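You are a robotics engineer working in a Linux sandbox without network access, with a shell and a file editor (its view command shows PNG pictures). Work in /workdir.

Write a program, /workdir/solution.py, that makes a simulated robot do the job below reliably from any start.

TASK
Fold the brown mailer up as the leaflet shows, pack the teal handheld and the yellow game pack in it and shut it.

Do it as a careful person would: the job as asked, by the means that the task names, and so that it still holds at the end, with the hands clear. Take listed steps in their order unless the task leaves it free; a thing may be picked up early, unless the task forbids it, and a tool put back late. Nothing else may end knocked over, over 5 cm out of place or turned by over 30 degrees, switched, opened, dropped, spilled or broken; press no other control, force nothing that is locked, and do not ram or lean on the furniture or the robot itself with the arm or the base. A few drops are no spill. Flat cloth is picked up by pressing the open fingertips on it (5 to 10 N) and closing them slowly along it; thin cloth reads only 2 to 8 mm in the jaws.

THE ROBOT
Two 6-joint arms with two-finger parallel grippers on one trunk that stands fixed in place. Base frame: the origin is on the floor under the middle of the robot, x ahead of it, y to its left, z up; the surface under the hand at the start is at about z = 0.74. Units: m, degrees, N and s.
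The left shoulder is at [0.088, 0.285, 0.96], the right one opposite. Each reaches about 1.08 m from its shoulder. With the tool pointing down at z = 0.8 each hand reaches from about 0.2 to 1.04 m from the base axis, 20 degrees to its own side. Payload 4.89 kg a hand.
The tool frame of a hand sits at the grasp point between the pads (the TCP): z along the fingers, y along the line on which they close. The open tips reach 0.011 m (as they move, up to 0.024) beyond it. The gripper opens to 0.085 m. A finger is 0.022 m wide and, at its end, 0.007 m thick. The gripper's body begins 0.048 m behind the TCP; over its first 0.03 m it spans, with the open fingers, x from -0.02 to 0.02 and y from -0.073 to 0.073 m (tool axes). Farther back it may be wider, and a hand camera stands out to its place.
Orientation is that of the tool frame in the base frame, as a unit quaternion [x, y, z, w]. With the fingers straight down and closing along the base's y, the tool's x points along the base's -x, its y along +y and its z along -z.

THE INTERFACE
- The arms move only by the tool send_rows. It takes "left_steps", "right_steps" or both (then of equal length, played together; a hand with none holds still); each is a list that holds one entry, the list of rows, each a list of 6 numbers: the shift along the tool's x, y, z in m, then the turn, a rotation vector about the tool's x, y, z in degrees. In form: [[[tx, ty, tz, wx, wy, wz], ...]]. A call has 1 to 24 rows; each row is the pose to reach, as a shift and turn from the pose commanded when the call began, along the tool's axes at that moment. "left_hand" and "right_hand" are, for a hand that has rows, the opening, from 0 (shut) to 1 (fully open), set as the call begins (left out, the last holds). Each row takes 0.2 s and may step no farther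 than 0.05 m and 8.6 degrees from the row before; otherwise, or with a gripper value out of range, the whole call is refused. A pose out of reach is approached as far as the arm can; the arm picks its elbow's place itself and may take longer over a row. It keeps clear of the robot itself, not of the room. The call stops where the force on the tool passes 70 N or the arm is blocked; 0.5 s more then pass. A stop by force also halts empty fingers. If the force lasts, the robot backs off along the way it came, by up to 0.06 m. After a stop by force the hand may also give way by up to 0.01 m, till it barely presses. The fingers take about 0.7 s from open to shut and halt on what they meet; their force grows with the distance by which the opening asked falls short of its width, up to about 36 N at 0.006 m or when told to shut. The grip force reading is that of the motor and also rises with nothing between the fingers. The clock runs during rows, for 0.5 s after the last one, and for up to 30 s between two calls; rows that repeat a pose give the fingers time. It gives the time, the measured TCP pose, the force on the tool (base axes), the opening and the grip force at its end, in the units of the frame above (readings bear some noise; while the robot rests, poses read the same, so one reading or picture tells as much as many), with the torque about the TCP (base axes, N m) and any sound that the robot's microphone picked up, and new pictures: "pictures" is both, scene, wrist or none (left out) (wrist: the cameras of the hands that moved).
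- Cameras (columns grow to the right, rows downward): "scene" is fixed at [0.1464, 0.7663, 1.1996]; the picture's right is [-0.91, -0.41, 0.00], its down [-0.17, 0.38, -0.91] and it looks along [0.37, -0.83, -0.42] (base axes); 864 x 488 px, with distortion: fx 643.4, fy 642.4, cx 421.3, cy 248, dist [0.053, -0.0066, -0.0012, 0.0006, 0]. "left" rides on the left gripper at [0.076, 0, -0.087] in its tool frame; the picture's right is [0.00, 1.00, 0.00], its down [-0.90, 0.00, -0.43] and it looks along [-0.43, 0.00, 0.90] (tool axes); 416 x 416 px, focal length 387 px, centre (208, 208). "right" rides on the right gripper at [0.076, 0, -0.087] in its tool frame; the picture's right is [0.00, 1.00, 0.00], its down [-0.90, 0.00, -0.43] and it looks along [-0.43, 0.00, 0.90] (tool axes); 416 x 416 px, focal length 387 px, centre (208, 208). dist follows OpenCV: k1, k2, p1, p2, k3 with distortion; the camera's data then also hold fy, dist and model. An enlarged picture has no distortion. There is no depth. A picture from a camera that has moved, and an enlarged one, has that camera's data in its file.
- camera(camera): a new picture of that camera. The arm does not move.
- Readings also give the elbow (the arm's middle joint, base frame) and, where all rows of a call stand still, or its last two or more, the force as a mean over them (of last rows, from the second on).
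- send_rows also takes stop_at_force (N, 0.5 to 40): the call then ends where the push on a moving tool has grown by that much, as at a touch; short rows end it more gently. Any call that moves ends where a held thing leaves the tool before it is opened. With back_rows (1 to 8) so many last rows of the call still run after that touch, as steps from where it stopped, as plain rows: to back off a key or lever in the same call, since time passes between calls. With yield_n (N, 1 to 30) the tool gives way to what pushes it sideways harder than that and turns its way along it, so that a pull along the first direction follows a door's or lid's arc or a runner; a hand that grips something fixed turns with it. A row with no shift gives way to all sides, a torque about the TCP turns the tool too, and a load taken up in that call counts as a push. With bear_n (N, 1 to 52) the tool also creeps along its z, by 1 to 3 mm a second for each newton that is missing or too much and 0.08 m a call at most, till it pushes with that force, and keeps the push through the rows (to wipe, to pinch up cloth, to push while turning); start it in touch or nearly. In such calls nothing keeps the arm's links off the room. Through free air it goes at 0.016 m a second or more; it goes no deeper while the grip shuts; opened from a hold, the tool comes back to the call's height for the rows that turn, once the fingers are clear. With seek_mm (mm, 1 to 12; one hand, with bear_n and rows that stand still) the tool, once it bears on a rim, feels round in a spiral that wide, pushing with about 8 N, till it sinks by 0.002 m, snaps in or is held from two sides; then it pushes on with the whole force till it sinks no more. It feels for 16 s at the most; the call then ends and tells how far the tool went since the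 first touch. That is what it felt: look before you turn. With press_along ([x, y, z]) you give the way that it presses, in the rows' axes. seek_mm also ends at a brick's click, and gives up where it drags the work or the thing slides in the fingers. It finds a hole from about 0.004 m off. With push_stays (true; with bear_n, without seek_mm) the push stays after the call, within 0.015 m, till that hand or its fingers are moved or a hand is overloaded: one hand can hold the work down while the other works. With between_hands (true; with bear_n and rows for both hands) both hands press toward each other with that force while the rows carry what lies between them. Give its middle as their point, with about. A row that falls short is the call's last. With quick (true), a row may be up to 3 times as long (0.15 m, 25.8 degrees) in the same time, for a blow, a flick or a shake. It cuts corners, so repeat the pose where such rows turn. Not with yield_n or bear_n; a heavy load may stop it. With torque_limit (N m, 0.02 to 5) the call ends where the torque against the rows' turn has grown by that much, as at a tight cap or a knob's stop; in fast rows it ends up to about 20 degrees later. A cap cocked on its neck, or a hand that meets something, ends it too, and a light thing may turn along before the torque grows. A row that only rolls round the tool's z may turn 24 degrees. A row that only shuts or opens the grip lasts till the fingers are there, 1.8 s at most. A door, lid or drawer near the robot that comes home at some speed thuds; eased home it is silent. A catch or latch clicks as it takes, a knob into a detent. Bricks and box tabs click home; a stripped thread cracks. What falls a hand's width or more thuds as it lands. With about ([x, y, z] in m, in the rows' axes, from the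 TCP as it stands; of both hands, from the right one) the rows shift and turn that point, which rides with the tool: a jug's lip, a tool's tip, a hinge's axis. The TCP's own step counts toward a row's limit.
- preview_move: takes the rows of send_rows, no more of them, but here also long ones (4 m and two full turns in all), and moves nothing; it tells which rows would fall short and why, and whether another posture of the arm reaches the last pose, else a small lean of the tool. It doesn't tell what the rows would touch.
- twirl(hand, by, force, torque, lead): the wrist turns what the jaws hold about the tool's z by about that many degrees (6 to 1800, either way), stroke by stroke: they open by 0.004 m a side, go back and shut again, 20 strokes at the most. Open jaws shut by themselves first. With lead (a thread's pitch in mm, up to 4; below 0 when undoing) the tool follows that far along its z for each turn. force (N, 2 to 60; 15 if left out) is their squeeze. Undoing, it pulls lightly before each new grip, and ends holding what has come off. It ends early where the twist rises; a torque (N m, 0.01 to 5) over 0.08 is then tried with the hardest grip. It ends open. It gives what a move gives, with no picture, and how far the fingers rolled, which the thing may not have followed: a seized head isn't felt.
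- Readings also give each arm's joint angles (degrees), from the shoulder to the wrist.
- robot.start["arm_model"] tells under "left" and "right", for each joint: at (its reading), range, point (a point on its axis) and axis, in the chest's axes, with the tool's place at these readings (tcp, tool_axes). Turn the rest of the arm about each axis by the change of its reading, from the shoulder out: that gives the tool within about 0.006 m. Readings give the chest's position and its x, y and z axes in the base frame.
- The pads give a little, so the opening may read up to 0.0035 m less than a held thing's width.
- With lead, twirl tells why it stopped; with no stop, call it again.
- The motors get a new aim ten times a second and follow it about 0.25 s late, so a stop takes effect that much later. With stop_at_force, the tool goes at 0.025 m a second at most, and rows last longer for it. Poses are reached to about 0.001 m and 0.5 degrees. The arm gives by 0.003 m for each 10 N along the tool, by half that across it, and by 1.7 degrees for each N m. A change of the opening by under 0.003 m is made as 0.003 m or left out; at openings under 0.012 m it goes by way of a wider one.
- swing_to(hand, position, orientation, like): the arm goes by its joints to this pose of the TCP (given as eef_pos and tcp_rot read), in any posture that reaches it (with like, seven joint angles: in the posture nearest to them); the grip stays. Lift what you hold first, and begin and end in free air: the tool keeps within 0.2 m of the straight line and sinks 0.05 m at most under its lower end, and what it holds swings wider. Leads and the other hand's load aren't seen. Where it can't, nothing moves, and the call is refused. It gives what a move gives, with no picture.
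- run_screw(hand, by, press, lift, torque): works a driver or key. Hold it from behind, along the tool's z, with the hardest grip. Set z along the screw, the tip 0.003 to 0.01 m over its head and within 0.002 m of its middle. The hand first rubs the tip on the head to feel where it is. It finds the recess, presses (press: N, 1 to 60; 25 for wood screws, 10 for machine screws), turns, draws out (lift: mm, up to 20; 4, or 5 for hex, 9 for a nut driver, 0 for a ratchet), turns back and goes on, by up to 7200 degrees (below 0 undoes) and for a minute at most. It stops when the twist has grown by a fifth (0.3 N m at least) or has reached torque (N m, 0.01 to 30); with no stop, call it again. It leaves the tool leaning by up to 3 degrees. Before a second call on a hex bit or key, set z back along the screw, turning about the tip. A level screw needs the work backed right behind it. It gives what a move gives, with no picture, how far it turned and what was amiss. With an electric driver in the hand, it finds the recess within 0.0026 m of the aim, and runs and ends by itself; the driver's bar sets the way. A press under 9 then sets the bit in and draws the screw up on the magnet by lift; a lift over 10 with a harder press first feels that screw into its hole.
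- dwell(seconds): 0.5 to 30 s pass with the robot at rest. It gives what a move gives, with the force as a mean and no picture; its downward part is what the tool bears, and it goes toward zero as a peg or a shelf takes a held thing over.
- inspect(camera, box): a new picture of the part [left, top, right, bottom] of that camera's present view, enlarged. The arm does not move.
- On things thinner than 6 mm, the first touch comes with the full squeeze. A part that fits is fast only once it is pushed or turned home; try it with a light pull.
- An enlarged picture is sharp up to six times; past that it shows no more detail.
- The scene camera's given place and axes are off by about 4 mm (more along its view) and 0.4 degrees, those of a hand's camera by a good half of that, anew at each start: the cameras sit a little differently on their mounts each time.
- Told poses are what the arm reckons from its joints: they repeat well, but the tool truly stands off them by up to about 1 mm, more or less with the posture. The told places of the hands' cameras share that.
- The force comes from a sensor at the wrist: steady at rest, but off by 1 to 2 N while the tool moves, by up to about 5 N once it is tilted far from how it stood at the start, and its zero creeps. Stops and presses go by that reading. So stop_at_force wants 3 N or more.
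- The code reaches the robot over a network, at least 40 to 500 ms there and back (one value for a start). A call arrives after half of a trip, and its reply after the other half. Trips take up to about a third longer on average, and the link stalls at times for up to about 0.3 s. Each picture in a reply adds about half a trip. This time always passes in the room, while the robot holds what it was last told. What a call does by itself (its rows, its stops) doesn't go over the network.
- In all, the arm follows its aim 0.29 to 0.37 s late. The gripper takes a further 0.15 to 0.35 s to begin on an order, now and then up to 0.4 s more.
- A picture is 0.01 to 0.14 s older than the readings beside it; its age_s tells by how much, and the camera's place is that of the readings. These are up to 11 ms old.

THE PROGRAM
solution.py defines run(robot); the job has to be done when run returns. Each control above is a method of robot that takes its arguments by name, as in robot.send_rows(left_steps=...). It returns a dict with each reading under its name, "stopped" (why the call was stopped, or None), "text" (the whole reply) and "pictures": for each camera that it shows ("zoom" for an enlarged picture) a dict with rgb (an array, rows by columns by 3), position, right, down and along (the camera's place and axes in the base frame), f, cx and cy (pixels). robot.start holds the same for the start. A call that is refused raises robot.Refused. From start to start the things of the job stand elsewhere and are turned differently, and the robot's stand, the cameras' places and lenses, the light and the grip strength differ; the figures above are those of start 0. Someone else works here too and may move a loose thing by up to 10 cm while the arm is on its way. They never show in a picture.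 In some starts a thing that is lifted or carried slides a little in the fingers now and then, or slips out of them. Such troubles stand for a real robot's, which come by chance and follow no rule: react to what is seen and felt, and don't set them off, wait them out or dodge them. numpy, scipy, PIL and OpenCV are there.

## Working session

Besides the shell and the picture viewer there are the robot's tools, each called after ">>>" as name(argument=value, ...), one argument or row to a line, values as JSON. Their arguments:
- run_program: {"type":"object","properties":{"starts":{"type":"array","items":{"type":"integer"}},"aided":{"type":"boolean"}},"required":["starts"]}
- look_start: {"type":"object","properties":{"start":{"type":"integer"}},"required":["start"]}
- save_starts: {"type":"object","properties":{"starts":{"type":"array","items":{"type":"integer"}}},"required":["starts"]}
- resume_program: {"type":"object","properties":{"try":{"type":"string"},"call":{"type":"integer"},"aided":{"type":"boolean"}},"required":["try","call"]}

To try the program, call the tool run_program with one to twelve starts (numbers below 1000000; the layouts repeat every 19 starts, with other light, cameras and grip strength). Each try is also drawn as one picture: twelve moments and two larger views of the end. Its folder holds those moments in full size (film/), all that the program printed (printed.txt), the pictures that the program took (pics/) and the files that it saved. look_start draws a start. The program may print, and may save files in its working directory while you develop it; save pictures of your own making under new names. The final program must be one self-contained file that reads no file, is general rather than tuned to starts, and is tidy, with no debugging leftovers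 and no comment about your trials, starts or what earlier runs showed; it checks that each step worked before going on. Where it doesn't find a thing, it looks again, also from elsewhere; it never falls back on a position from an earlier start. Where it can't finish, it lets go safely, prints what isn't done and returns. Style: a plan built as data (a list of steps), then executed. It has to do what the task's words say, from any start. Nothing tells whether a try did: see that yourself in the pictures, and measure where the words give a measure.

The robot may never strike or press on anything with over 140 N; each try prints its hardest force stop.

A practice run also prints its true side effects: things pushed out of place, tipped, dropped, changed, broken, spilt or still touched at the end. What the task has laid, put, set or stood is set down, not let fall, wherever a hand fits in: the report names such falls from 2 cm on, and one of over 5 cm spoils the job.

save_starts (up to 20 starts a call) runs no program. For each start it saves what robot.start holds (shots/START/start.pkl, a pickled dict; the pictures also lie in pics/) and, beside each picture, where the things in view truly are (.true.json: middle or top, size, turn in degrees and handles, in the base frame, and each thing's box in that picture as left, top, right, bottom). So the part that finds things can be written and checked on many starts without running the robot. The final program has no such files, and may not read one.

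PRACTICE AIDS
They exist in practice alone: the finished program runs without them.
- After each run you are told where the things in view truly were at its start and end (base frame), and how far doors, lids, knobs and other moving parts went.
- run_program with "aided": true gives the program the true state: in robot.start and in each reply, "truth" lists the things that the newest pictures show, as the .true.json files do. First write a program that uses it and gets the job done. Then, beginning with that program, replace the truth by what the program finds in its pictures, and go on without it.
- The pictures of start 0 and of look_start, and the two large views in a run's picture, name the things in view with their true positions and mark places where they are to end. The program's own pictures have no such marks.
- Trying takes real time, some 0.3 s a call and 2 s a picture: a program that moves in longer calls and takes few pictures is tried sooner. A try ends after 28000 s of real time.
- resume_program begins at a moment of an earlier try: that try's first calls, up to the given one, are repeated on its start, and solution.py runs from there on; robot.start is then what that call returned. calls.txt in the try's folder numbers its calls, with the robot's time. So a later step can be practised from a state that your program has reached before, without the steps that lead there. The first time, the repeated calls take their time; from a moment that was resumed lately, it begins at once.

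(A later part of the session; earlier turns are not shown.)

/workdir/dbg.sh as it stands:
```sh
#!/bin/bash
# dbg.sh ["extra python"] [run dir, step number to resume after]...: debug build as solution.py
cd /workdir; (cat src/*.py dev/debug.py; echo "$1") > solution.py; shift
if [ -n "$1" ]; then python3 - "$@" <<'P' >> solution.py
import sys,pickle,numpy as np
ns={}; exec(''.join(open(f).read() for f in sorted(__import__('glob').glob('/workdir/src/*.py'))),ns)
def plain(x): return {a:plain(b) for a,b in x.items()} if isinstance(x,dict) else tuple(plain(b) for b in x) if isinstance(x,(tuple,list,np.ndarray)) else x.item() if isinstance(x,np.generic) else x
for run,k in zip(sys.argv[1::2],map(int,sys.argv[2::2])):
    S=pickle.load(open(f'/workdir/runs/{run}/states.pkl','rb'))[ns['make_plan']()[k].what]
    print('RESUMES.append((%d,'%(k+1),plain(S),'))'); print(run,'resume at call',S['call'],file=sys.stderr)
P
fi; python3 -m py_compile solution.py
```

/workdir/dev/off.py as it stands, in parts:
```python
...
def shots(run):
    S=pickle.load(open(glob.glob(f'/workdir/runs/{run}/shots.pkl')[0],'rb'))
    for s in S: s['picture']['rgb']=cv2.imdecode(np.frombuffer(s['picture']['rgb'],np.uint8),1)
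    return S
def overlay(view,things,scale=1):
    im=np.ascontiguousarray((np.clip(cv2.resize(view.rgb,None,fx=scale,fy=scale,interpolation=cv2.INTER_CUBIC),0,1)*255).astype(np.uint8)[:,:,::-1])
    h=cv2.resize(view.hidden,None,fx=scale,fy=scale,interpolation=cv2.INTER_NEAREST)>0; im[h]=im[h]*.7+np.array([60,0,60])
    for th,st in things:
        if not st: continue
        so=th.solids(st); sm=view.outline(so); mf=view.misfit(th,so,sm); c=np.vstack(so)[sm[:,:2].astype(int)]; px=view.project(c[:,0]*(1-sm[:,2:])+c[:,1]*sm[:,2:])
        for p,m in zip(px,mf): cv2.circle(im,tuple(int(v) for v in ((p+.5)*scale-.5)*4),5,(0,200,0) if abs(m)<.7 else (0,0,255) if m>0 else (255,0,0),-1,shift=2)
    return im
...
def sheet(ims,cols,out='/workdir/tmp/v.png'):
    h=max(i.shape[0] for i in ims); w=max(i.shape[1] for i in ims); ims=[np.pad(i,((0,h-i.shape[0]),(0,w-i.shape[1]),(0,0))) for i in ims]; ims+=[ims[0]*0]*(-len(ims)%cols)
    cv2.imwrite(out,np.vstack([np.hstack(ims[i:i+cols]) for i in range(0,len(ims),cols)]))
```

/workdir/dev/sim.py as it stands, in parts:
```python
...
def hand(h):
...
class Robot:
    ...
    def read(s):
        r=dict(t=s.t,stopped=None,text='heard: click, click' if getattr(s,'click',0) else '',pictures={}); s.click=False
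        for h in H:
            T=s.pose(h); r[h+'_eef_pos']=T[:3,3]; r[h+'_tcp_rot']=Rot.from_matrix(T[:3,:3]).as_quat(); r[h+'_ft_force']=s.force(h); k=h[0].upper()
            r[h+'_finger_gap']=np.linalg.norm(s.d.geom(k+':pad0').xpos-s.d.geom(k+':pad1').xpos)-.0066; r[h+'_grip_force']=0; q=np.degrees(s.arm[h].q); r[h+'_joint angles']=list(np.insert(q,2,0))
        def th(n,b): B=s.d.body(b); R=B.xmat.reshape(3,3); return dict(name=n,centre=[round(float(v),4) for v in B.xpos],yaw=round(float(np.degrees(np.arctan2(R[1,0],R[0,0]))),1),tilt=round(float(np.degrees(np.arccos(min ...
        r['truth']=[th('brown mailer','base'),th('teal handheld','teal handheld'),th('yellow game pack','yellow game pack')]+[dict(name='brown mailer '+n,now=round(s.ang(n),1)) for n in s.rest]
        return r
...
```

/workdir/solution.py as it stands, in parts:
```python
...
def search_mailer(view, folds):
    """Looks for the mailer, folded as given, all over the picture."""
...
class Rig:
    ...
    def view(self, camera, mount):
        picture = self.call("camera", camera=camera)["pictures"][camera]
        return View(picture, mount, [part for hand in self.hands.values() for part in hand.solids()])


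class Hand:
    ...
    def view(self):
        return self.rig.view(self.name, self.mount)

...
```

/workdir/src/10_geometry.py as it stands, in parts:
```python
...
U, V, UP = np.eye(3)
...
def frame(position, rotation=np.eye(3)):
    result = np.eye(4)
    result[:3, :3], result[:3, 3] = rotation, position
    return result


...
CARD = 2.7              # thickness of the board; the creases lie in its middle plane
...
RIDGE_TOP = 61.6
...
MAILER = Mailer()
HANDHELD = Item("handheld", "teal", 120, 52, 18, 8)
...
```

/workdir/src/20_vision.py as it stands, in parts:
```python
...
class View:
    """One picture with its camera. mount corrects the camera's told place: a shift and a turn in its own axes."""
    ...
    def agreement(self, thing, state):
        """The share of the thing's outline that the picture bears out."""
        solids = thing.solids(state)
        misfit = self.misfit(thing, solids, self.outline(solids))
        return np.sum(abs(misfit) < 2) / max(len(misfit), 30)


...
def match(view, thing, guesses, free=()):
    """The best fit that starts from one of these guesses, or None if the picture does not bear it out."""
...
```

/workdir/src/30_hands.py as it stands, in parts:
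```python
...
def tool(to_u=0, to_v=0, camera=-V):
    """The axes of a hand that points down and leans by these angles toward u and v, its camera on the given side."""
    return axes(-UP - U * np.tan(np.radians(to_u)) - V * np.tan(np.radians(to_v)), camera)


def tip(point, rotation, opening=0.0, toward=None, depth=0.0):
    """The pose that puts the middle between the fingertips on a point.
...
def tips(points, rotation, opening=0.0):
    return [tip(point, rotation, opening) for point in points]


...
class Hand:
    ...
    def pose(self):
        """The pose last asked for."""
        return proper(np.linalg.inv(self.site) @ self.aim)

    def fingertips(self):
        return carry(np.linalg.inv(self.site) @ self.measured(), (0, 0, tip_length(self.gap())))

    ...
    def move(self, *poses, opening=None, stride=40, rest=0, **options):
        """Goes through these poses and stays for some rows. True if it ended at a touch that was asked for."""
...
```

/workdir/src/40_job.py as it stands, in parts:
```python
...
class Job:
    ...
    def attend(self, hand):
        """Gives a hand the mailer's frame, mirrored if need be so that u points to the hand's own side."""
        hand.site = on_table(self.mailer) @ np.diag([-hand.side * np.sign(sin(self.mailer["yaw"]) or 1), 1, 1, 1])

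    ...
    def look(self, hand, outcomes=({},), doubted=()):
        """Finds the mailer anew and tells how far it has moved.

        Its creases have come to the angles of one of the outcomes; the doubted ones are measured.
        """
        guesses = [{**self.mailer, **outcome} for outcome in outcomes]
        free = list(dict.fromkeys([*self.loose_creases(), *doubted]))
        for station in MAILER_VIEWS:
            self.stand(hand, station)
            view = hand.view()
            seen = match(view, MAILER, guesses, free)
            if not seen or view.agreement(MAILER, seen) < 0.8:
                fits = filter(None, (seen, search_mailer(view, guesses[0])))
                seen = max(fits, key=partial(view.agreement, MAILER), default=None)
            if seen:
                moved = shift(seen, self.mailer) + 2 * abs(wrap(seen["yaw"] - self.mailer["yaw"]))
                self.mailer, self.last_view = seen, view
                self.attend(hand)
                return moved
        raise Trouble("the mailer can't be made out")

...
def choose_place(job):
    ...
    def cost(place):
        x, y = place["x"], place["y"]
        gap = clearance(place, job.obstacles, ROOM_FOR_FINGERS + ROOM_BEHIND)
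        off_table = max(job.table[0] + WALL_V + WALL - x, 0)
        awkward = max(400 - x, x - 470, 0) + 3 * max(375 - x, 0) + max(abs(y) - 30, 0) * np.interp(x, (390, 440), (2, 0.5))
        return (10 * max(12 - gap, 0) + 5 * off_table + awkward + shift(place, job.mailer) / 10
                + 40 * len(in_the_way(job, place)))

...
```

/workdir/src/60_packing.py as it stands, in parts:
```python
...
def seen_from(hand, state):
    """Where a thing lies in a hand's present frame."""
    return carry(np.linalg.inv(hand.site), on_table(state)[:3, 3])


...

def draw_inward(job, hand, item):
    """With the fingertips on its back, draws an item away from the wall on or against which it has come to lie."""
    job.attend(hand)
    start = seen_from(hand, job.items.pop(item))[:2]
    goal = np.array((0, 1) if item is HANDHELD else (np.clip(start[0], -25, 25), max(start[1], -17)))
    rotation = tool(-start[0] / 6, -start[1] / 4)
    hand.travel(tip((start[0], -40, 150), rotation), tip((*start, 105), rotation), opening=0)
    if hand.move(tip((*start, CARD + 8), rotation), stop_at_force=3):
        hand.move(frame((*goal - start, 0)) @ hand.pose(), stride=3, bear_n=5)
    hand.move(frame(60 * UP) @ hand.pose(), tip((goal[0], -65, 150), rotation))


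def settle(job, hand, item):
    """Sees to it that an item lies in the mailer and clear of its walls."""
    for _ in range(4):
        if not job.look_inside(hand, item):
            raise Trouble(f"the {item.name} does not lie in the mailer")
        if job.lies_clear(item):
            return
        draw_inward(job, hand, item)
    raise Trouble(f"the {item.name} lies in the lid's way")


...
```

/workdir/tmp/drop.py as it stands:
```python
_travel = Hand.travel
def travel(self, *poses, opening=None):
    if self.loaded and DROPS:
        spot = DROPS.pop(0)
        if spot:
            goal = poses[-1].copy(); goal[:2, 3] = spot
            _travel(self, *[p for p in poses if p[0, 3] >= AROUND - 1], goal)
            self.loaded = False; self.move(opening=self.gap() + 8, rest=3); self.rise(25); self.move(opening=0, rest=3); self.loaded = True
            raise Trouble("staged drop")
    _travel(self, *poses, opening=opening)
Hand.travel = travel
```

>>> resume_program(
  try="066_start42",
  call=288,
  aided=true,
)

```text
start 42: the program ran to its end; ended at 915 s after 175 calls; force stops 0; side effects: return game was dropped, not set down; yellow game pack was let fall 7 cm into its place; picture: runs/069_start42/film.png
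truly, at the start (base frame, m): brown mailer middle [0.49, 0.09, 0.741], turned -96.0 degrees; teal handheld middle [0.609, -0.185, 0.749], turned 32.0 degrees; brown mailer inside top [0.494, 0.089, 0.743], turned -96.0 degrees; yellow game pack middle [0.657, 0.271, 0.748], turned -140.0 degrees; brown mailer left inner wall middle [0.51, 0.279, 0.741], turned to 0.0 degrees (shut 90.0, open 0.0); brown mailer right back ear middle [0.561, -0.036, 0.741], turned to 0.0 degrees (shut 90.0, open 0.0); brown mailer left wall top middle [0.507, 0.247, 0.741], turned to 0.0 degrees (shut 90.0, open 0.0); brown mailer right lid wing middle [0.649, -0.034, 0.741], turned to 0.0 degrees (shut 90.0, open 0.0); brown mailer right inner wall middle [0.469, -0.1, 0.741], turned to 0.0 degrees (shut 90.0, open 0.0); brown mailer right wall top middle [0.473, -0.068, 0.741], turned to 0.0 degrees (shut 90.0, open 0.0); brown mailer left outer wall middle [0.503, 0.215, 0.741], turned to -0.0 degrees (shut 90.0, open 0.0); brown mailer right outer wall middle [0.476, -0.035, 0.741], turned to -0.0 degrees (shut 90.0, open 0.0); brown mailer left back ear middle [0.586, 0.197, 0.741], turned to 0.0 degrees (shut 90.0, open 0.0); brown mailer left front ear middle [0.418, 0.216, 0.741], turned to -0.0 degrees (shut 90.0, open 0.0); brown mailer back wall middle [0.575, 0.081, 0.741], turned to -0.0 degrees (shut 90.0, open 0.0); brown mailer lid middle [0.659, 0.071, 0.741], turned to -0.0 degrees (shut 90.0, open 0.0)
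truly, at the end (base frame, m): brown mailer middle [0.5, 0.031, 0.741], turned -89.0 degrees; teal handheld middle [0.529, 0.031, 0.752], turned 91.0 degrees; brown mailer inside top [0.504, 0.031, 0.743], turned -89.0 degrees; yellow game pack middle [0.481, 0.069, 0.751], turned -89.0 degrees; brown mailer left wall top middle [0.499, 0.124, 0.8], turned to 91.6 degrees (shut 90.0, open 0.0); brown mailer right wall top middle [0.502, -0.061, 0.8], turned to 91.6 degrees (shut 90.0, open 0.0); brown mailer right front ear middle [0.47, -0.062, 0.77], turned to 89.5 degrees (shut 90.0, open 0.0); brown mailer left front ear middle [0.467, 0.123, 0.77], turned to 89.5 degrees (shut 90.0, open 0.0); brown mailer right lid wing middle [0.502, -0.051, 0.777], turned to 96.6 degrees (shut 90.0, open 0.0); brown mailer left lid wing middle [0.499, 0.114, 0.777], turned to 94.2 degrees (shut 90.0, open 0.0); brown mailer lid middle [0.501, 0.031, 0.798], turned to 91.2 degrees (shut 90.0, open 0.0); brown mailer left outer wall middle [0.499, 0.127, 0.771], turned to 89.5 degrees (shut 90.0, open 0.0); brown mailer right outer wall middle [0.502, -0.065, 0.771], turned to 89.5 degrees (shut 90.0, open 0.0); brown mailer right inner wall middle [0.502, -0.058, 0.771], turned to 87.7 degrees (shut 90.0, open 0.0); brown mailer left inner wall middle [0.499, 0.12, 0.771], turned to 87.7 degrees (shut 90.0, open 0.0); brown mailer front wall middle [0.443, 0.03, 0.771], turned to 89.2 degrees (shut 90.0, open 0.0)
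truly, parts that move: brown mailer left inner wall turns from 90 (shut) to 0 (open) degrees: 0 at the start, 0 to 88.1 on the way, 87.7 at the end; brown mailer right back ear turns from 90 (shut) to 0 (open) degrees: 0 at the start, 0 to 90.1 on the way, 90 at the end; brown mailer left wall top turns from 90 (shut) to 0 (open) degrees: 0 at the start, 0 to 92.8 on the way, 91.6 at the end; brown mailer right lid wing turns from 90 (shut) to 0 (open) degrees: 0 at the start, 0 to 96.7 on the way, 96.6 at the end; brown mailer right inner wall turns from 90 (shut) to 0 (open) degrees: 0 at the start, 0 to 92.2 on the way, 87.7 at the end; brown mailer right wall top turns from 90 (shut) to 0 (open) degrees: 0 at the start, 0 to 92.9 on the way, 91.6 at the end; brown mailer left outer wall turns from 90 (shut) to 0 (open) degrees: -0 at the start, -0 to 90.4 on the way, 89.5 at the end; brown mailer right outer wall turns from 90 (shut) to 0 (open) degrees: -0 at the start, -0 to 90.5 on the way, 89.5 at the end
#306 642s pack the handheld FAILED @497,32,-89 (-0.0 2.2 -0.1)  h? g(0.5 1.4 -0.2)
Trying to pack the handheld: staged drop
#338 693s pack the handheld  @498,31,-89 (0.9 1.4 -0.3)  h(0.0 3.0 -0.8) g(0.5 1.4 -0.2)
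#345 706s slide the handheld to the ba  @498,31,-89 (0.9 1.4 -0.3)  h(1.5 3.8 -0.9) g(0.5 1.4 -0.2)
#360 737s pack the game pack FAILED @498,30,-90 (-0.0 0.2 -0.7)  h(0.5 2.8 -0.9) g?
Trying to pack the game pack: the fingers missed the game pack
#394 800s pack the game pack FAILED @499,31,-89 (-0.1 -0.1 -0.5)  h(-0.5 1.8 -0.9) g?
Trying to pack the game pack: staged drop
#430 855s pack the game pack  @500,32,-89 (-0.3 -0.3 -0.2)  h(-1.5 0.8 -0.9) g(-2.8 -1.2 -0.6)
#462 914s shut the lid  @501,32,-89 (1.1 1.5 0.1) lid=93/91 flap=90/88 
The mailer is folded, packed and shut.
```

```bash
cd /workdir; grep -v "preview" runs/069_start42/log.txt | cut -c1-170 | sed -n '18,135p'
```

```text
  #306 642s r 4 tip [ 23.6 -21.3 104.5] F [-0.4 -0.3  0.1] g0.0 other 33
==> FAILED @497,32,-89 h? g(0.5 1.4 -0.2)
  #307 643s r 1 tip [ 23.4 -21.1 111.2] F [-0.1 -0.1 -0.1] g0.0 other 33
  #308 645s r 3 tip [ 23.3 -21.6 110.4] F [-0.  -0.2 -0.2] g20.0 other 32
  #310 647s r 4 tip [ 24.  -21.7 180.5] F [ 0.1 -0.   0. ] g20.0 other 33
  #311 649s r 8 tip [ 393.  -84. 1036.] F [ 0.8  0.4 -0.4] g85.1 other 33
  #312 650s l 1 tip [87.8  5.  65. ] F [-0.2  0.7  3.2] g0.0 other -0
  #313 652s l 5 tip [155.9   8.9 175.4] F [-1.1 -1.  -0.2] g0.0 other -0
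  #314 654s l 10 tip [ 393.  145. 1019.] F [0.8 0.3 0.1] g85.1 other 0
== pack the handheld
  #315 656s l 6 tip [490.  79. 996.] F [-0.3  0.8  0.4] g85.1 other 0
  #317 659s l 5 tip [502.  22. 995.] F [-0.2  1.4  0.4] g85.1 other 0
  #319 661s l 6 tip [ 472.   13. 1019.] F [ 0.4  0.9 -0.1] g85.1 other 1
  #321 664s l 8 tip [ 394.  148. 1037.] F [ 0.5 -0.9  0. ] g85.1 other 0
  #322 666s l 10 tip [158.8   9.8 193.5] F [-0.8 -1.1  0.9] g0.0 other -0
  look 6 r x1 moved 1.4 err (0.8 1.6 -0.3) lid=-30/-31 flap=67/66 front=89/90
  #324 669s l 8 tip [90.2  5.1 69. ] F [-0.1 -0.3  0.4] g0.0 other 0
  #325 671s l 6 tip [88.8  5.2 63.1] F [ 3.  -7.1 31. ] g0.0 other -0
  look 7 r x1 moved 0.2 err (0.9 1.4 -0.3) lid=-30/-31 flap=67/66 front=89/90
  #327 674s r 6 tip [491. -16. 995.] F [-0.1  0.1 -0.3] g85.1 other 32
  #329 676s r 5 tip [503.  42. 995.] F [-0.4 -0.7 -0.1] g85.1 other 31
  #331 678s r 6 tip [ 473.   51. 1019.] F [-0.1 -0.4 -0.3] g85.1 other 31
  #333 680s r 7 tip [ 23.  -23.1 104.9] F [-0.1  0.2  0.4] g0.0 other 30
  #334 685s r 3 tip [ 22.5 -22.7  22.7] F [-0.1  0.6  1.1] g0.0 other 30 stopped in row 3 (right hand): the force on the tool changed by as much as was asked; the command
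  #335 688s r 12 tip [ 0.3  0.9 22.6] F [ 2.5 -2.3  6.5] g0.0 other 30
  #336 690s r 5 tip [ -0.1 -64.6 147.6] F [-0.2  0.6  0.3] g0.0 other 30
  #337 693s r 11 tip [491. -16. 993.] F [ 0.3  0.1 -0.1] g85.1 other 32
==>  @498,31,-89 h(0.0 3.0 -0.8) g(0.5 1.4 -0.2)
== slide the handheld to the back wall
  #339 696s r 11 tip [ -1.4 -43.2  90. ] F [0.2 0.3 0.3] g0.0 other 33
  #340 697s r 2 tip [ -2.1 -41.6  31.7] F [ 0.2 -0.4  0.1] g0.0 other 33
  #341 699s r 1 tip [ -1.2 -41.9  11.3] F [ 0.1 -0.4  0.1] g0.0 other 33
  #342 701s r 1 tip [ -1.5 -10.   11.1] F [-0.1 -1.2  0.3] g0.0 other 32 stopped in row 1 (right hand): the force on the tool changed by as much as was asked; the command
  #343 703s r 5 tip [ -1.5 -49.7 149.8] F [-0.  -0.5 -0.3] g0.0 other 32
  #344 706s r 11 tip [491. -16. 996.] F [ 0.1  0.2 -0.5] g85.1 other 33
==>  @498,31,-89 h(1.5 3.8 -0.9) g(0.5 1.4 -0.2)
== pack the game pack
  #346 707s l 1 tip [88.5  5.4 65.1] F [0.5 0.2 3.1] g0.0 other -1
  #347 709s l 5 tip [156.4  10.1 176.2] F [-0.8 -1.1 -0.1] g0.0 other 0
  #348 712s l 10 tip [ 395.  145. 1020.] F [ 0.3 -0.3 -0.5] g85.1 other -0
  #349 713s l 2 tip [ 393.  147. 1036.] F [ 0.4 -0.5 -0.1] g85.1 other -0
  #350 716s r 13 tip [159.   10.5 192.5] F [ 0.3 -0.6  0.4] g0.0 other -0
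  look 13 l x1 moved 1.9 err (0.9 0.3 -0.7) lid=-31/-31 flap=28/66 front=89/90
  #352 719s r 8 tip [91.3  5.  69.5] F [ 0.6 -0.6  0.1] g0.0 other -0
  #353 721s r 6 tip [90.   4.6 63.6] F [ 5.3 -7.8 31. ] g0.0 other -0
  look 14 l x1 moved 0.1 err (1.0 0.2 -0.7) lid=-32/-31 flap=27/66 front=89/90
  #355 724s l 10 tip [241.1 160.4 148. ] F [-0.2 -0.5  0.7] g85.1 other 31
  #356 728s l 8 tip [  1.2   0.7 137.9] F [-0.4 -0.3  0.4] g85.1 other 31
  #358 730s l 1 tip [-0.5  0.1 98.5] F [-0.2  0.4  0.8] g68.5 other 31
  #359 734s l 3 tip [ 0.3 -0.3  8. ] F [0.1 0.1 0.6] g68.5 other 31
  #360 737s l 5 tip [-0.2 -0.2  0.8] F [0.2 0.5 0.4] g0.0 other 31
==> FAILED @498,30,-90 h(0.5 2.8 -0.9) g?
  #361 738s l 1 tip [241.7 160.2   6.3] F [0.2 0.5 0.2] g0.0 other 31
  #362 740s l 3 tip [241.  160.6   6.5] F [0.3 0.9 0.5] g20.0 other 31
  #364 742s l 4 tip [241.3 160.2  76.6] F [ 0.2  0.  -0.1] g20.0 other 30
  #365 744s l 10 tip [ 394.  149. 1037.] F [ 0.4 -0.2 -0.4] g85.1 other 31
  #366 745s r 1 tip [88.7  4.9 65.1] F [2.4 0.4 3.8] g0.0 other -0
  #367 747s r 5 tip [156.6   9.4 175.9] F [ 0.5 -0.3  0.2] g0.0 other -0
  #368 750s r 10 tip [ 394.  -83. 1019.] F [0.5 0.5 0. ] g84.8 other 0
== pack the game pack
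  #369 753s l 6 tip [491.  78. 997.] F [0.1 0.3 0.2] g85.1 other 0
  #371 755s l 5 tip [503.  19. 994.] F [0.1 1.2 0.9] g85.1 other 0
  #373 757s l 6 tip [ 473.   11. 1020.] F [0.1 0.4 0.1] g85.1 other 0
  #375 760s l 8 tip [ 395.  147. 1036.] F [ 0.4 -0.9 -0.1] g85.1 other 0
  #376 762s l 9 tip [ 525.  190. 1099.] F [-0.4  0.5  0. ] g85.1 other 1
  #378 765s l 9 tip [ 395.  146. 1036.] F [ 0.8 -0.5  0.3] g85.1 other 0
  #379 768s r 10 tip [159.4  10.4 193.4] F [ 0.4 -0.8  0.8] g0.0 other 0
  look 20 l x1 moved 1.4 err (0.9 0.7 -0.5) lid=-31/-31 flap=27/66 front=89/90
  #381 770s r 8 tip [90.7  4.7 69.3] F [ 0.3 -0.6  1. ] g0.0 other 0
  #382 772s r 6 tip [88.8  4.3 63.4] F [ 4.8 -7.4 30.8] g0.0 other 0
  look 21 l x1 moved 0.1 err (0.9 0.9 -0.5) lid=-31/-31 flap=28/66 front=89/90
  #384 776s l 11 tip [233.8 219.1 149.5] F [0.1 0.3 0.6] g85.1 other 31
  #385 779s l 9 tip [  0.7  -0.2 137.7] F [-0.4  0.   0.6] g85.1 other 31
  #387 781s l 1 tip [ 0.2 -0.4 98.6] F [-0.2  0.3  1. ] g68.5 other 30
  #388 786s l 3 tip [-0.7  0.2  8.4] F [-0.  -0.2  0.5] g68.5 other 31
  #389 788s l 5 tip [-0.5  0.2  5. ] F [0.3 0.4 2. ] g52.0 other 30
  #390 790s l 4 tip [-0.8 -0.  81.4] F [ 0.   0.4 -0.6] g52.0 other 30
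  #391 794s l 20 tip [ 58.1 -24.8  81.5] F [ 0.5  0.1 -0.1] g52.0 other 33
  #392 796s l 4 tip [ 58.1 -25.2  82.7] F [0.2 0.1 0.1] g60.0 other 33
  #393 797s l 1 tip [ 58.4 -25.1 108.2] F [ 0.  -0.3  0. ] g60.0 other 33
  #394 800s l 4 tip [ 57.9 -25.  103.4] F [0.2 0.  0.2] g0.0 other 33
==> FAILED @499,31,-89 h(-0.5 1.8 -0.9) g?
  #395 801s l 1 tip [ 58.5 -25.1 109.4] F [0.3 0.1 0.1] g0.0 other 33
  #396 803s l 3 tip [ 58.3 -24.7 109.1] F [0.2 0.2 0.1] g20.0 other 33
  #398 805s l 4 tip [ 57.9 -25.2 179.3] F [-0.2  0.2 -0.4] g20.0 other 32
  #399 807s l 8 tip [ 396.  146. 1037.] F [ 0.4 -1.  -0.4] g85.1 other 30
  #400 808s r 1 tip [87.6  5.1 64.7] F [1.8 2.3 5.5] g0.0 other -0
  #401 810s r 5 tip [156.    8.3 175.4] F [ 0.9 -0.8  0.2] g0.0 other -0
  #402 812s r 10 tip [ 395.  -82. 1019.] F [0.3 0.  0.4] g85.1 other -0
== pack the game pack
  #403 814s l 6 tip [492.  79. 995.] F [0.1 0.1 0.6] g85.1 other 1
  #405 817s l 5 tip [504.  20. 995.] F [-0.1  1.4  0.4] g85.1 other 0
  #407 819s l 6 tip [ 474.   11. 1019.] F [-0.1  0.4  0.3] g85.1 other 1
  #409 822s l 8 tip [ 396.  147. 1037.] F [ 0.4 -1.  -0.1] g85.1 other 0
  #410 824s r 10 tip [158.9  10.4 193.3] F [ 0.5 -0.7  0.7] g0.0 other 0
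  look 26 l x1 moved 1.7 err (0.8 0.5 -0.2) lid=-31/-31 flap=27/66 front=89/90
  #412 827s r 8 tip [89.8  4.5 69.6] F [ 0.3 -0.9  1. ] g0.0 other -0
  #413 829s r 6 tip [88.4  4.6 63. ] F [ 6.9 -7.3 31.3] g0.0 other -0
  look 27 l x1 moved 0.2 err (0.7 0.7 -0.2) lid=-31/-31 flap=28/66 front=89/90
  #415 832s l 6 tip [492.  79. 996.] F [0.  0.4 0.4] g85.1 other 31
  #417 834s l 5 tip [505.  21. 994.] F [0.4 1.3 0.7] g85.1 other 31
  #419 836s l 6 tip [ 475.   12. 1020.] F [ 0.   0.5 -0.1] g85.1 other 31
  #421 838s l 7 tip [ 55.8 -26.  104.6] F [ 0.7 -0.4  0.6] g0.0 other 30
  #422 843s l 3 tip [ 54.6 -26.5  22.2] F [ 0.5 -0.3  1.2] g0.0 other 31 stopped in row 3 (left hand): the force on the tool changed by as much as was asked; the commande
  #423 846s l 11 tip [ 25.4 -17.4  22. ] F [ 5.1 -1.5  7.8] g0.0 other 30
  #424 848s l 5 tip [ 26.1 -65.  147.2] F [0.4 0.3 0.3] g0.0 other 30
  #425 851s l 11 tip [492.  80. 993.] F [ 0.5  0.5 -0.1] g85.1 other 31
  #427 853s l 5 tip [506.  21. 994.] F [-0.3  1.1  0.3] g85.1 other 30
  #429 855s l 6 tip [ 474.   12. 1020.] F [-0.4  0.6  0.1] g85.1 other 30
==>  @500,32,-89 h(-1.5 0.8 -0.9) g(-2.8 -1.2 -0.6)
== shut the lid
  #431 856s r 1 tip [87.6  4.9 65. ] F [1.8 0.3 3.8] g0.0 other 1
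  #432 858s r 5 tip [156.    9.7 176. ] F [ 0.4 -0.4  0.2] g0.0 other 0
  #433 861s r 10 tip [ 396.  -82. 1019.] F [0.  0.3 0.6] g85.1 other -0
  #434 862s r 2 tip [ 397.  -84. 1037.] F [-0.2  0.5  0. ] g85.1 other 0
  #435 864s l 8 tip [158.9  11.1 193.2] F [-1.5 -1.   0.3] g0.0 other 0
  look 34 r x1 moved 1.9 err (0.5 0.5 0.2) lid=-29/-31 flap=66/66 front=89/90
  #437 867s l 8 tip [89.4  4.  69.1] F [-0.6 -0.6  0.6] g0.0 other 0
```

```bash
cd /workdir; python3 - <<'E'
p='src/60_packing.py'; s=open(p).read()
old=s[s.index('def draw_inward'):s.index('def settle')]
new='''def draw_inward(job, hand, item):
    """With the fingertips on its back, draws an item away from the walls. One that leans on a ridge is swept off it."""
    job.attend(hand)
    u, v, _ = seen_from(hand, job.items.pop(item))
    goal = (0, 1) if item is HANDHELD else (np.clip(u, -25, 25), max(v, -17))
    rotation = tool(-u / 6, -v / 4)
    hand.travel(*tips([(u, -40, 150), (u, v, 105)], rotation), opening=0)
    touched = hand.move(tip((u, v, CARD + 8), rotation), stop_at_force=3)
    if hand.fingertips()[2] > 45 and u > 0:
        lane, height = np.clip(v, -35, 0), RIDGE_TOP + 4
        hand.move(*tips([(u, lane, 120), (175, lane, 120), (175, lane, height)], tool()))
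        hand.move(tip((45, lane, height), tool()), stride=8)
    elif touched:
        hand.move(frame((goal[0] - u, goal[1] - v, 0)) @ hand.pose(), stride=3, bear_n=5)
    hand.move(frame(60 * UP) @ hand.pose(), tip((goal[0], -65, 150), rotation))


'''
open(p,'w').write(s.replace(old,new))
E
./dbg.sh "$(cat tmp/drop.py)
DROPS=[(70,-20),(88,-20)]" 066_start42 19
```

```text
066_start42 resume at call 288
```

>>> resume_program(
  try="066_start42",
  call=288,
  aided=true,
)

```text
start 42: the program ran to its end; ended at 912 s after 169 calls; force stops 0; side effects: return game was dropped, not set down; yellow game pack was let fall 6 cm into its place; picture: runs/070_start42/film.png
truly, at the start (base frame, m): brown mailer middle [0.49, 0.09, 0.741], turned -96.0 degrees; teal handheld middle [0.609, -0.185, 0.749], turned 32.0 degrees; brown mailer inside top [0.494, 0.089, 0.743], turned -96.0 degrees; yellow game pack middle [0.657, 0.271, 0.748], turned -140.0 degrees; brown mailer left inner wall middle [0.51, 0.279, 0.741], turned to 0.0 degrees (shut 90.0, open 0.0); brown mailer right back ear middle [0.561, -0.036, 0.741], turned to 0.0 degrees (shut 90.0, open 0.0); brown mailer left wall top middle [0.507, 0.247, 0.741], turned to 0.0 degrees (shut 90.0, open 0.0); brown mailer right lid wing middle [0.649, -0.034, 0.741], turned to 0.0 degrees (shut 90.0, open 0.0); brown mailer right inner wall middle [0.469, -0.1, 0.741], turned to 0.0 degrees (shut 90.0, open 0.0); brown mailer right wall top middle [0.473, -0.068, 0.741], turned to 0.0 degrees (shut 90.0, open 0.0); brown mailer left outer wall middle [0.503, 0.215, 0.741], turned to -0.0 degrees (shut 90.0, open 0.0); brown mailer right outer wall middle [0.476, -0.035,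 0.741], turned to -0.0 degrees (shut 90.0, open 0.0); brown mailer left back ear middle [0.586, 0.197, 0.741], turned to 0.0 degrees (shut 90.0, open 0.0); brown mailer left front ear middle [0.418, 0.216, 0.741], turned to -0.0 degrees (shut 90.0, open 0.0); brown mailer back wall middle [0.575, 0.081, 0.741], turned to -0.0 degrees (shut 90.0, open 0.0); brown mailer lid middle [0.659, 0.071, 0.741], turned to -0.0 degrees (shut 90.0, open 0.0)
truly, at the end (base frame, m): brown mailer middle [0.5, 0.03, 0.741], turned -89.0 degrees; teal handheld middle [0.528, 0.034, 0.752], turned 91.0 degrees; brown mailer inside top [0.504, 0.03, 0.743], turned -89.0 degrees; yellow game pack middle [0.479, 0.072, 0.751], turned 91.0 degrees; brown mailer left wall top middle [0.499, 0.123, 0.8], turned to 91.2 degrees (shut 90.0, open 0.0); brown mailer right wall top middle [0.501, -0.062, 0.8], turned to 92.4 degrees (shut 90.0, open 0.0); brown mailer right front ear middle [0.469, -0.063, 0.77], turned to 89.5 degrees (shut 90.0, open 0.0); brown mailer left lid wing middle [0.499, 0.113, 0.777], turned to 94.0 degrees (shut 90.0, open 0.0); brown mailer right lid wing middle [0.501, -0.052, 0.777], turned to 96.6 degrees (shut 90.0, open 0.0); brown mailer lid middle [0.5, 0.03, 0.798], turned to 91.2 degrees (shut 90.0, open 0.0); brown mailer left outer wall middle [0.499, 0.126, 0.771], turned to 89.5 degrees (shut 90.0, open 0.0); brown mailer left inner wall middle [0.499, 0.119, 0.771], turned to 88.1 degrees (shut 90.0, open 0.0); brown mailer right outer wall middle [0.501, -0.066, 0.771], turned to 89.5 degrees (shut 90.0, open 0.0); brown mailer right inner wall middle [0.501, -0.059, 0.771], turned to 86.9 degrees (shut 90.0, open 0.0); brown mailer front wall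 middle [0.443, 0.029, 0.771], turned to 89.2 degrees (shut 90.0, open 0.0); brown mailer tuck flap middle [0.446, 0.03, 0.77], turned to 88.3 degrees (shut 90.0, open 0.0)
truly, parts that move: brown mailer left inner wall turns from 90 (shut) to 0 (open) degrees: 0 at the start, 0 to 88.1 on the way, 88.1 at the end; brown mailer right back ear turns from 90 (shut) to 0 (open) degrees: 0 at the start, 0 to 90 on the way, 89.5 at the end; brown mailer left wall top turns from 90 (shut) to 0 (open) degrees: 0 at the start, 0 to 92.8 on the way, 91.2 at the end; brown mailer right lid wing turns from 90 (shut) to 0 (open) degrees: 0 at the start, 0 to 96.7 on the way, 96.6 at the end; brown mailer right inner wall turns from 90 (shut) to 0 (open) degrees: 0 at the start, 0 to 92.3 on the way, 86.9 at the end; brown mailer right wall top turns from 90 (shut) to 0 (open) degrees: 0 at the start, 0 to 93.7 on the way, 92.4 at the end; brown mailer left outer wall turns from 90 (shut) to 0 (open) degrees: -0 at the start, -0 to 90.4 on the way, 89.5 at the end; brown mailer right outer wall turns from 90 (shut) to 0 (open) degrees: -0 at the start, -0 to 90.5 on the way, 89.5 at the end
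#306 642s pack the handheld FAILED @497,32,-89 (-0.1 2.0 -0.1)  h? g(0.5 1.4 -0.2)
Trying to pack the handheld: staged drop
#349 714s pack the handheld  @498,31,-89 (0.8 2.4 0.7)  h(0.7 2.8 -0.2) g(0.5 1.4 -0.2)
#356 727s slide the handheld to the ba  @498,31,-89 (-0.2 2.4 0.7)  h(0.7 3.5 -0.4) g(0.5 1.4 -0.2)
#371 758s pack the game pack FAILED @499,30,-90 (0.7 -0.2 -0.8)  h(0.7 2.5 -1.4) g?
Trying to pack the game pack: the fingers missed the game pack
#405 821s pack the game pack FAILED @499,30,-90 (0.2 0.5 -0.5)  h(-0.3 2.5 -1.4) g?
Trying to pack the game pack: staged drop
#423 848s pack the game pack  @500,31,-89 (0.8 0.1 -0.3)  h(-0.3 1.5 -1.4) g(-0.3 3.4 0.0)
#456 910s shut the lid  @501,31,91 (0.8 1.2 179.7) lid=90/91 flap=90/88 
The mailer is folded, packed and shut.
```

```bash
cd /workdir; grep -v "preview" runs/070_start42/log.txt | cut -c1-170 | sed -n '36,66p'; tail -12 runs/070_start42/log.txt | cut -c1-170; cat dev/off.py
```

```text
  look 7 r x1 moved 0.2 err (0.8 1.4 -0.3) lid=-30/-31 flap=68/66 front=89/90
  #327 674s r 6 tip [491. -16. 996.] F [-0.3 -0.2 -0.2] g85.1 other 30
  #329 676s r 5 tip [504.  41. 995.] F [ 0.  -0.6 -0.4] g85.1 other 32
  #331 678s r 6 tip [ 472.   52. 1019.] F [-0.1 -0.2 -0.3] g85.1 other 30
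  #333 680s r 7 tip [ 56.2 -11.6 104.4] F [-0.1 -0.4  0.1] g0.0 other 31
  #334 683s r 3 tip [ 55.8 -12.2  63.1] F [-0.4  0.5  0.5] g0.0 other 30 stopped in row 2 (right hand): the force on the tool changed by as much as was asked; the command
  #335 686s r 7 tip [174.6 -11.2  65.5] F [-0.1  0.1  0.5] g0.0 other 33
  #336 690s r 17 tip [ 44.8 -11.8  65.8] F [ 0.2 -0.   0. ] g0.0 other 34
  #337 691s r 4 tip [  0.2 -64.9 150.7] F [-0.1  0.1 -0.4] g0.0 other 34
  #338 694s r 11 tip [491. -16. 996.] F [ 0.2  0.5 -0.1] g85.1 other 33
  #340 696s r 5 tip [503.  43. 994.] F [-0.1 -0.5  0. ] g85.1 other 33
  #342 699s r 6 tip [ 472.   51. 1019.] F [ 0.1 -0.3  0. ] g85.1 other 34
  #344 702s r 7 tip [ 26.8 -20.9 105.3] F [ 0.2 -0.2 -0.1] g0.0 other 33
  #345 706s r 3 tip [ 26.8 -21.3  22.5] F [-0.2 -0.1  0.6] g0.0 other 33 stopped in row 3 (right hand): the force on the tool changed by as much as was asked; the command
  #346 709s r 12 tip [ 0.6  0.  22.5] F [ 2.5 -2.7  7.2] g0.0 other 33
  #347 711s r 5 tip [  0.6 -65.1 147.5] F [-0.2 -0.1 -0.5] g0.0 other 33
  #348 714s r 11 tip [491. -17. 993.] F [ 0.1  0.4 -0.5] g85.1 other 33
==>  @498,31,-89 h(0.7 2.8 -0.2) g(0.5 1.4 -0.2)
== slide the handheld to the back wall
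  #350 717s r 11 tip [ -1.7 -43.3  90.6] F [-0.1 -0.1  0.2] g0.0 other 33
  #351 719s r 2 tip [ -1.4 -42.8  31.6] F [-0.2 -0.1  0.1] g0.0 other 33
  #352 720s r 1 tip [ -1.6 -43.   11.1] F [-0.1 -0.4  0.6] g0.0 other 34
  #353 723s r 1 tip [-1.4 -9.6 11. ] F [-0.  -0.9  0.3] g0.0 other 33 stopped in row 1 (right hand): the force on the tool changed by as much as was asked; the commanded 
  #354 724s r 5 tip [ -1.3 -50.1 149.9] F [ 0.   0.  -0.2] g0.0 other 34
  #355 727s r 11 tip [491. -16. 996.] F [ 0.   0.2 -0.5] g85.1 other 33
==>  @498,31,-89 h(0.7 3.5 -0.4) g(0.5 1.4 -0.2)
== pack the game pack
  #357 729s l 1 tip [88.1  4.6 64.9] F [0.5 0.4 3.5] g0.0 other -0
  #358 730s l 5 tip [156.3   9.1 176. ] F [-0.9 -0.8  0.3] g0.0 other -1
  #359 733s l 10 tip [ 394.  145. 1019.] F [ 0.9 -0.7 -0.2] g84.8 other -0
  #360 734s l 2 tip [ 395.  148. 1036.] F [ 0.5 -0.7 -0.5] g84.8 other -1
  #447 891s r 7 tip [  9.8 -35.2  84. ] F [-1.   1.5  2.6] g38.1 other 33 stopped in row 5 (right hand): the held thing left the tool; the commanded pose is now the measu
  #448 892s r 3 tip [  9.9 -37.8  84. ] F [ 1.5 -1.2  3.1] g37.6 other 33
  #449 893s l 1 tip [88.2  4.5 65.1] F [ 0.2 -0.2  2.9] g0.0 other 2
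  #450 895s l 5 tip [156.6   9.  176.5] F [-0.9 -1.2 -0.3] g0.0 other 1
  #451 898s l 10 tip [ 396.  146. 1019.] F [ 0.6 -0.4 -0.4] g84.8 other 1
  #452 900s r 7 tip [ 10.  -40.   61.8] F [ 0.3 -0.7  5.2] g37.6 other -1
  #453 905s r 0 tip [ 10.  -40.   61.8] F [-0.2 -0.7  5. ] g37.6 other -1
  #454 908s r 6 tip [ 10.1 -40.5 121. ] F [-0.5  0.  -0.3] g37.6 other -0
  #455 910s r 8 tip [ 397.  -84. 1037.] F [ 0.3  0.8 -0.2] g85.1 other -1
  look 32 r x1 moved 360.7 err (0.8 1.2 179.7) lid=90/91 flap=90/88 front=89/89
==>  @501,31,91 
  #457 912s l 2 tip [ 397.  147. 1036.] F [-0.1 -0.8 -0.7] g84.8 other -0
"""Offline replay helpers."""
import sys,pickle,glob,time; sys.path.insert(0,'/workdir/dev')
exec(''.join(open(f).read()+'\n' for f in sorted(glob.glob('/workdir/src/*.py'))))
np.set_printoptions(precision=2,suppress=True,linewidth=200)
def shots(run):
    S=pickle.load(open(glob.glob(f'/workdir/runs/{run}/shots.pkl')[0],'rb'))
    for s in S: s['picture']['rgb']=cv2.imdecode(np.frombuffer(s['picture']['rgb'],np.uint8),1)
    return S
def overlay(view,things,scale=1):
    im=np.ascontiguousarray((np.clip(cv2.resize(view.rgb,None,fx=scale,fy=scale,interpolation=cv2.INTER_CUBIC),0,1)*255).astype(np.uint8)[:,:,::-1])
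    h=cv2.resize(view.hidden,None,fx=scale,fy=scale,interpolation=cv2.INTER_NEAREST)>0; im[h]=im[h]*.7+np.array([60,0,60])
    for th,st in things:
        if not st: continue
        so=th.solids(st); sm=view.outline(so); mf=view.misfit(th,so,sm); c=np.vstack(so)[sm[:,:2].astype(int)]; px=view.project(c[:,0]*(1-sm[:,2:])+c[:,1]*sm[:,2:])
        for p,m in zip(px,mf): cv2.circle(im,tuple(int(v) for v in ((p+.5)*scale-.5)*4),5,(0,200,0) if abs(m)<.7 else (0,0,255) if m>0 else (255,0,0),-1,shift=2)
    return im
def err(st,t,per=360): return 'none' if not st else '%5.1f %5.1f %5.1f'%(st['x']-t['centre'][0]*1e3,st['y']-t['centre'][1]*1e3,wrap(st['yaw']-t['yaw'],per))
def sheet(ims,cols,out='/workdir/tmp/v.png'):
    h=max(i.shape[0] for i in ims); w=max(i.shape[1] for i in ims); ims=[np.pad(i,((0,h-i.shape[0]),(0,w-i.shape[1]),(0,0))) for i in ims]; ims+=[ims[0]*0]*(-len(ims)%cols)
    cv2.imwrite(out,np.vstack([np.hstack(ims[i:i+cols]) for i in range(0,len(ims),cols)]))
```

```bash
cd /workdir; cat > tmp/a.py <<'E'
import sys; sys.path.insert(0,'/workdir/dev')
from off import *
ims=[]
for run in ['070_start42','069_start42']+['066_start%d'%s for s in (38,47,50,52,53,55,59)]:
    S=shots(run); ags=[]
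    for s in S:
        if 'state' in s:
            v=View(s['picture'],s['mount'],s['occluders']); ags.append(v.agreement(MAILER,s['state']))
    s=[s for s in S if 'state' in s][-1]
    v=View(s['picture'],s['mount'],s['occluders'])
    seen=match(v,MAILER,[{**s['before'],**o} for o in s['outcomes']],list(dict.fromkeys(s['free']+s['doubted'])))
    print(run,'last %.2f'%ags[-1],'local %.2f'%v.agreement(MAILER,seen),'lid %.0f'%seen['lid'],'min others',np.sort(ags[:-1])[:4])
    if len(ims)<4: ims.append(overlay(v,[(MAILER,seen)],2)[200:700,150:700])
sheet(ims,2)
E
python3 tmp/a.py
```

```text
070_start42 last 0.85 local 0.78 lid 91 min others [0.96 0.96 0.96 0.97]
069_start42 last 0.81 local 0.81 lid 93 min others [0.96 0.96 0.97 0.97]
066_start38 last 0.84 local 0.84 lid 91 min others [0.95 0.96 0.96 0.96]
066_start47 last 1.00 local 1.00 lid 92 min others [0.92 0.93 0.93 0.93]
066_start50 last 1.00 local 1.00 lid 93 min others [0.9  0.9  0.9  0.91]
066_start52 last 0.99 local 0.99 lid 92 min others [0.89 0.9  0.92 0.92]
066_start53 last 1.00 local 1.00 lid 92 min others [0.84 0.86 0.87 0.88]
066_start55 last 0.99 local 0.99 lid 92 min others [0.89 0.92 0.92 0.93]
066_start59 last 1.00 local 1.00 lid 94 min others [0.89 0.91 0.92 0.93]
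```

View /workdir/tmp/v.png

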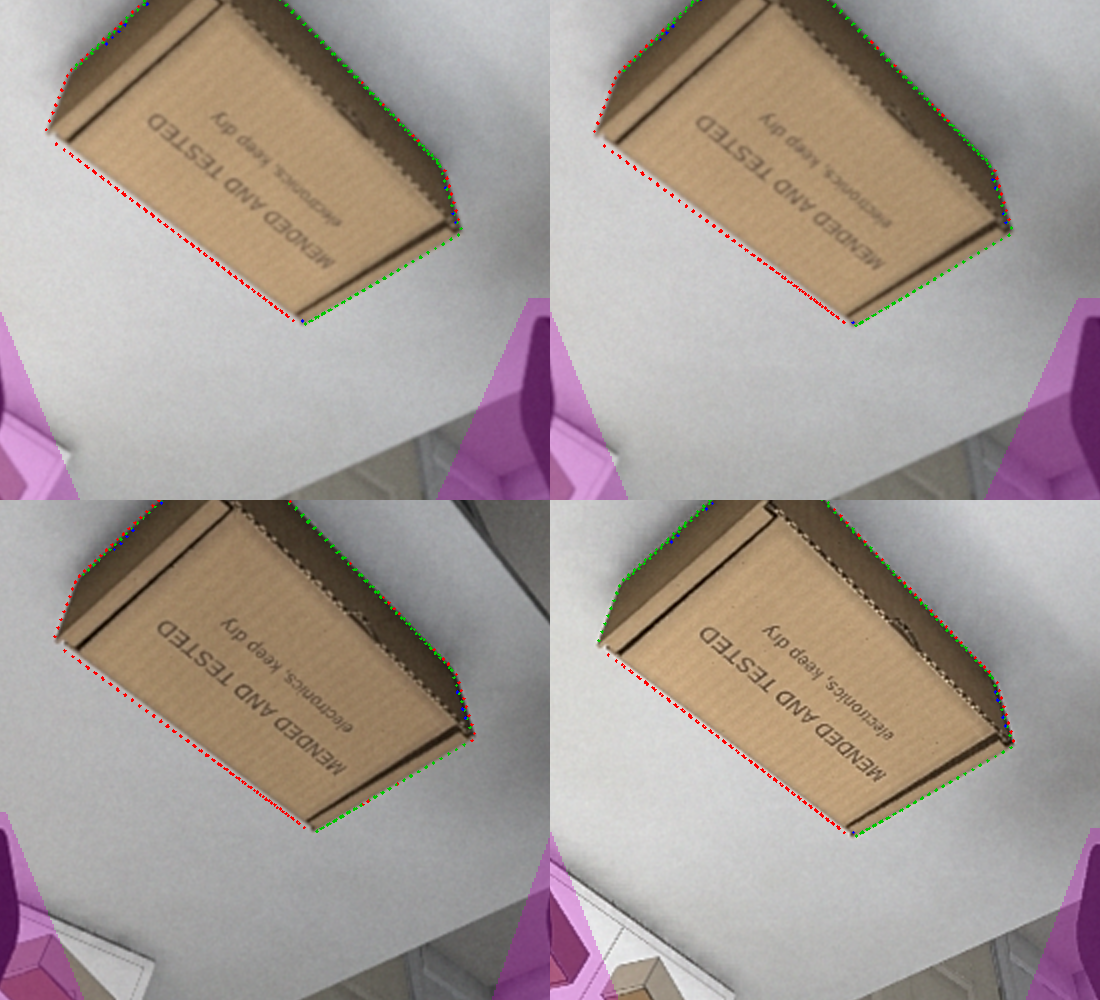

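```bash
cd /workdir; python3 - <<'E'
p='src/40_job.py'; s=open(p).read()
old='''            if not seen or view.agreement(MAILER, seen) < 0.8:
                fits = filter(None, (seen, search_mailer(view, guesses[0])))
                seen = max(fits, key=partial(view.agreement, MAILER), default=None)
'''
new='''            agreement = view.agreement(MAILER, seen) if seen else 0
            elsewhere = agreement < 0.8 and search_mailer(view, guesses[0])
            if elsewhere and view.agreement(MAILER, elsewhere) > agreement + 0.12:
                seen = elsewhere
'''
assert old in s
s=s.replace(old,new)
old='''        awkward = max(400 - x, x - 470, 0) + 3 * max(375 - x, 0) + max(abs(y) - 30, 0) * np.interp(x, (390, 440), (2, 0.5))
'''
new='''        awkward = (max(400 - x, x - 470, 0) + 3 * max(375 - x, 0)
                   + max(abs(y) - 30, 0) * np.interp(x, (390, 440), (2, 0.5)))
'''
assert old in s
s=s.replace(old,new)
open(p,'w').write(s)
E
cat src/*.py > solution.py; awk 'length>120{print FILENAME": "FNR": "length}' solution.py; python3 -m pyflakes solution.py 2>&1 | head; python3 -m py_compile solution.py; tail -c 200 solution.py | cat -A | tail -3; cp -r src src_bak_0700
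```

```text
python3.13: No module named pyflakes
            return$
    back_off(job)$
    print("The mailer is folded, packed and shut.")$
```

```bash
cd /workdir; python3 - <<'E'
import ast,re
s=open('solution.py').read(); t=ast.parse(s)
names=set()
for n in ast.walk(t):
    if isinstance(n,(ast.FunctionDef,ast.ClassDef)): names.add(n.name)
    elif isinstance(n,ast.Name) and isinstance(n.ctx,ast.Store): names.add(n.id)
    elif isinstance(n,ast.alias): names.add(n.asname or n.name)
    elif isinstance(n,ast.arg): names.add(n.arg)
    elif isinstance(n,ast.Attribute) and isinstance(n.ctx,ast.Store): names.add(n.attr)
print([n for n in names if len(re.findall(r'\b'+n+r'\b',s))<2])
for f in ast.walk(t):
    if isinstance(f,ast.FunctionDef):
        st={n.id for n in ast.walk(f) if isinstance(n,ast.Name) and isinstance(n.ctx,ast.Store)}|{a.arg for a in f.args.args}
        ld={n.id for n in ast.walk(f) if isinstance(n,ast.Name) and isinstance(n.ctx,ast.Load)}
        if st-ld-{'_','self'}: print(f.name,st-ld-{'_','self'})
E
grep -n "truth\|open(\|pickle\|debug" solution.py
```

```text
['run']
lift_lid {'job'}
lift_front {'job'}
press_ears {'job'}
lift_side {'job'}
roll_side {'job'}
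```

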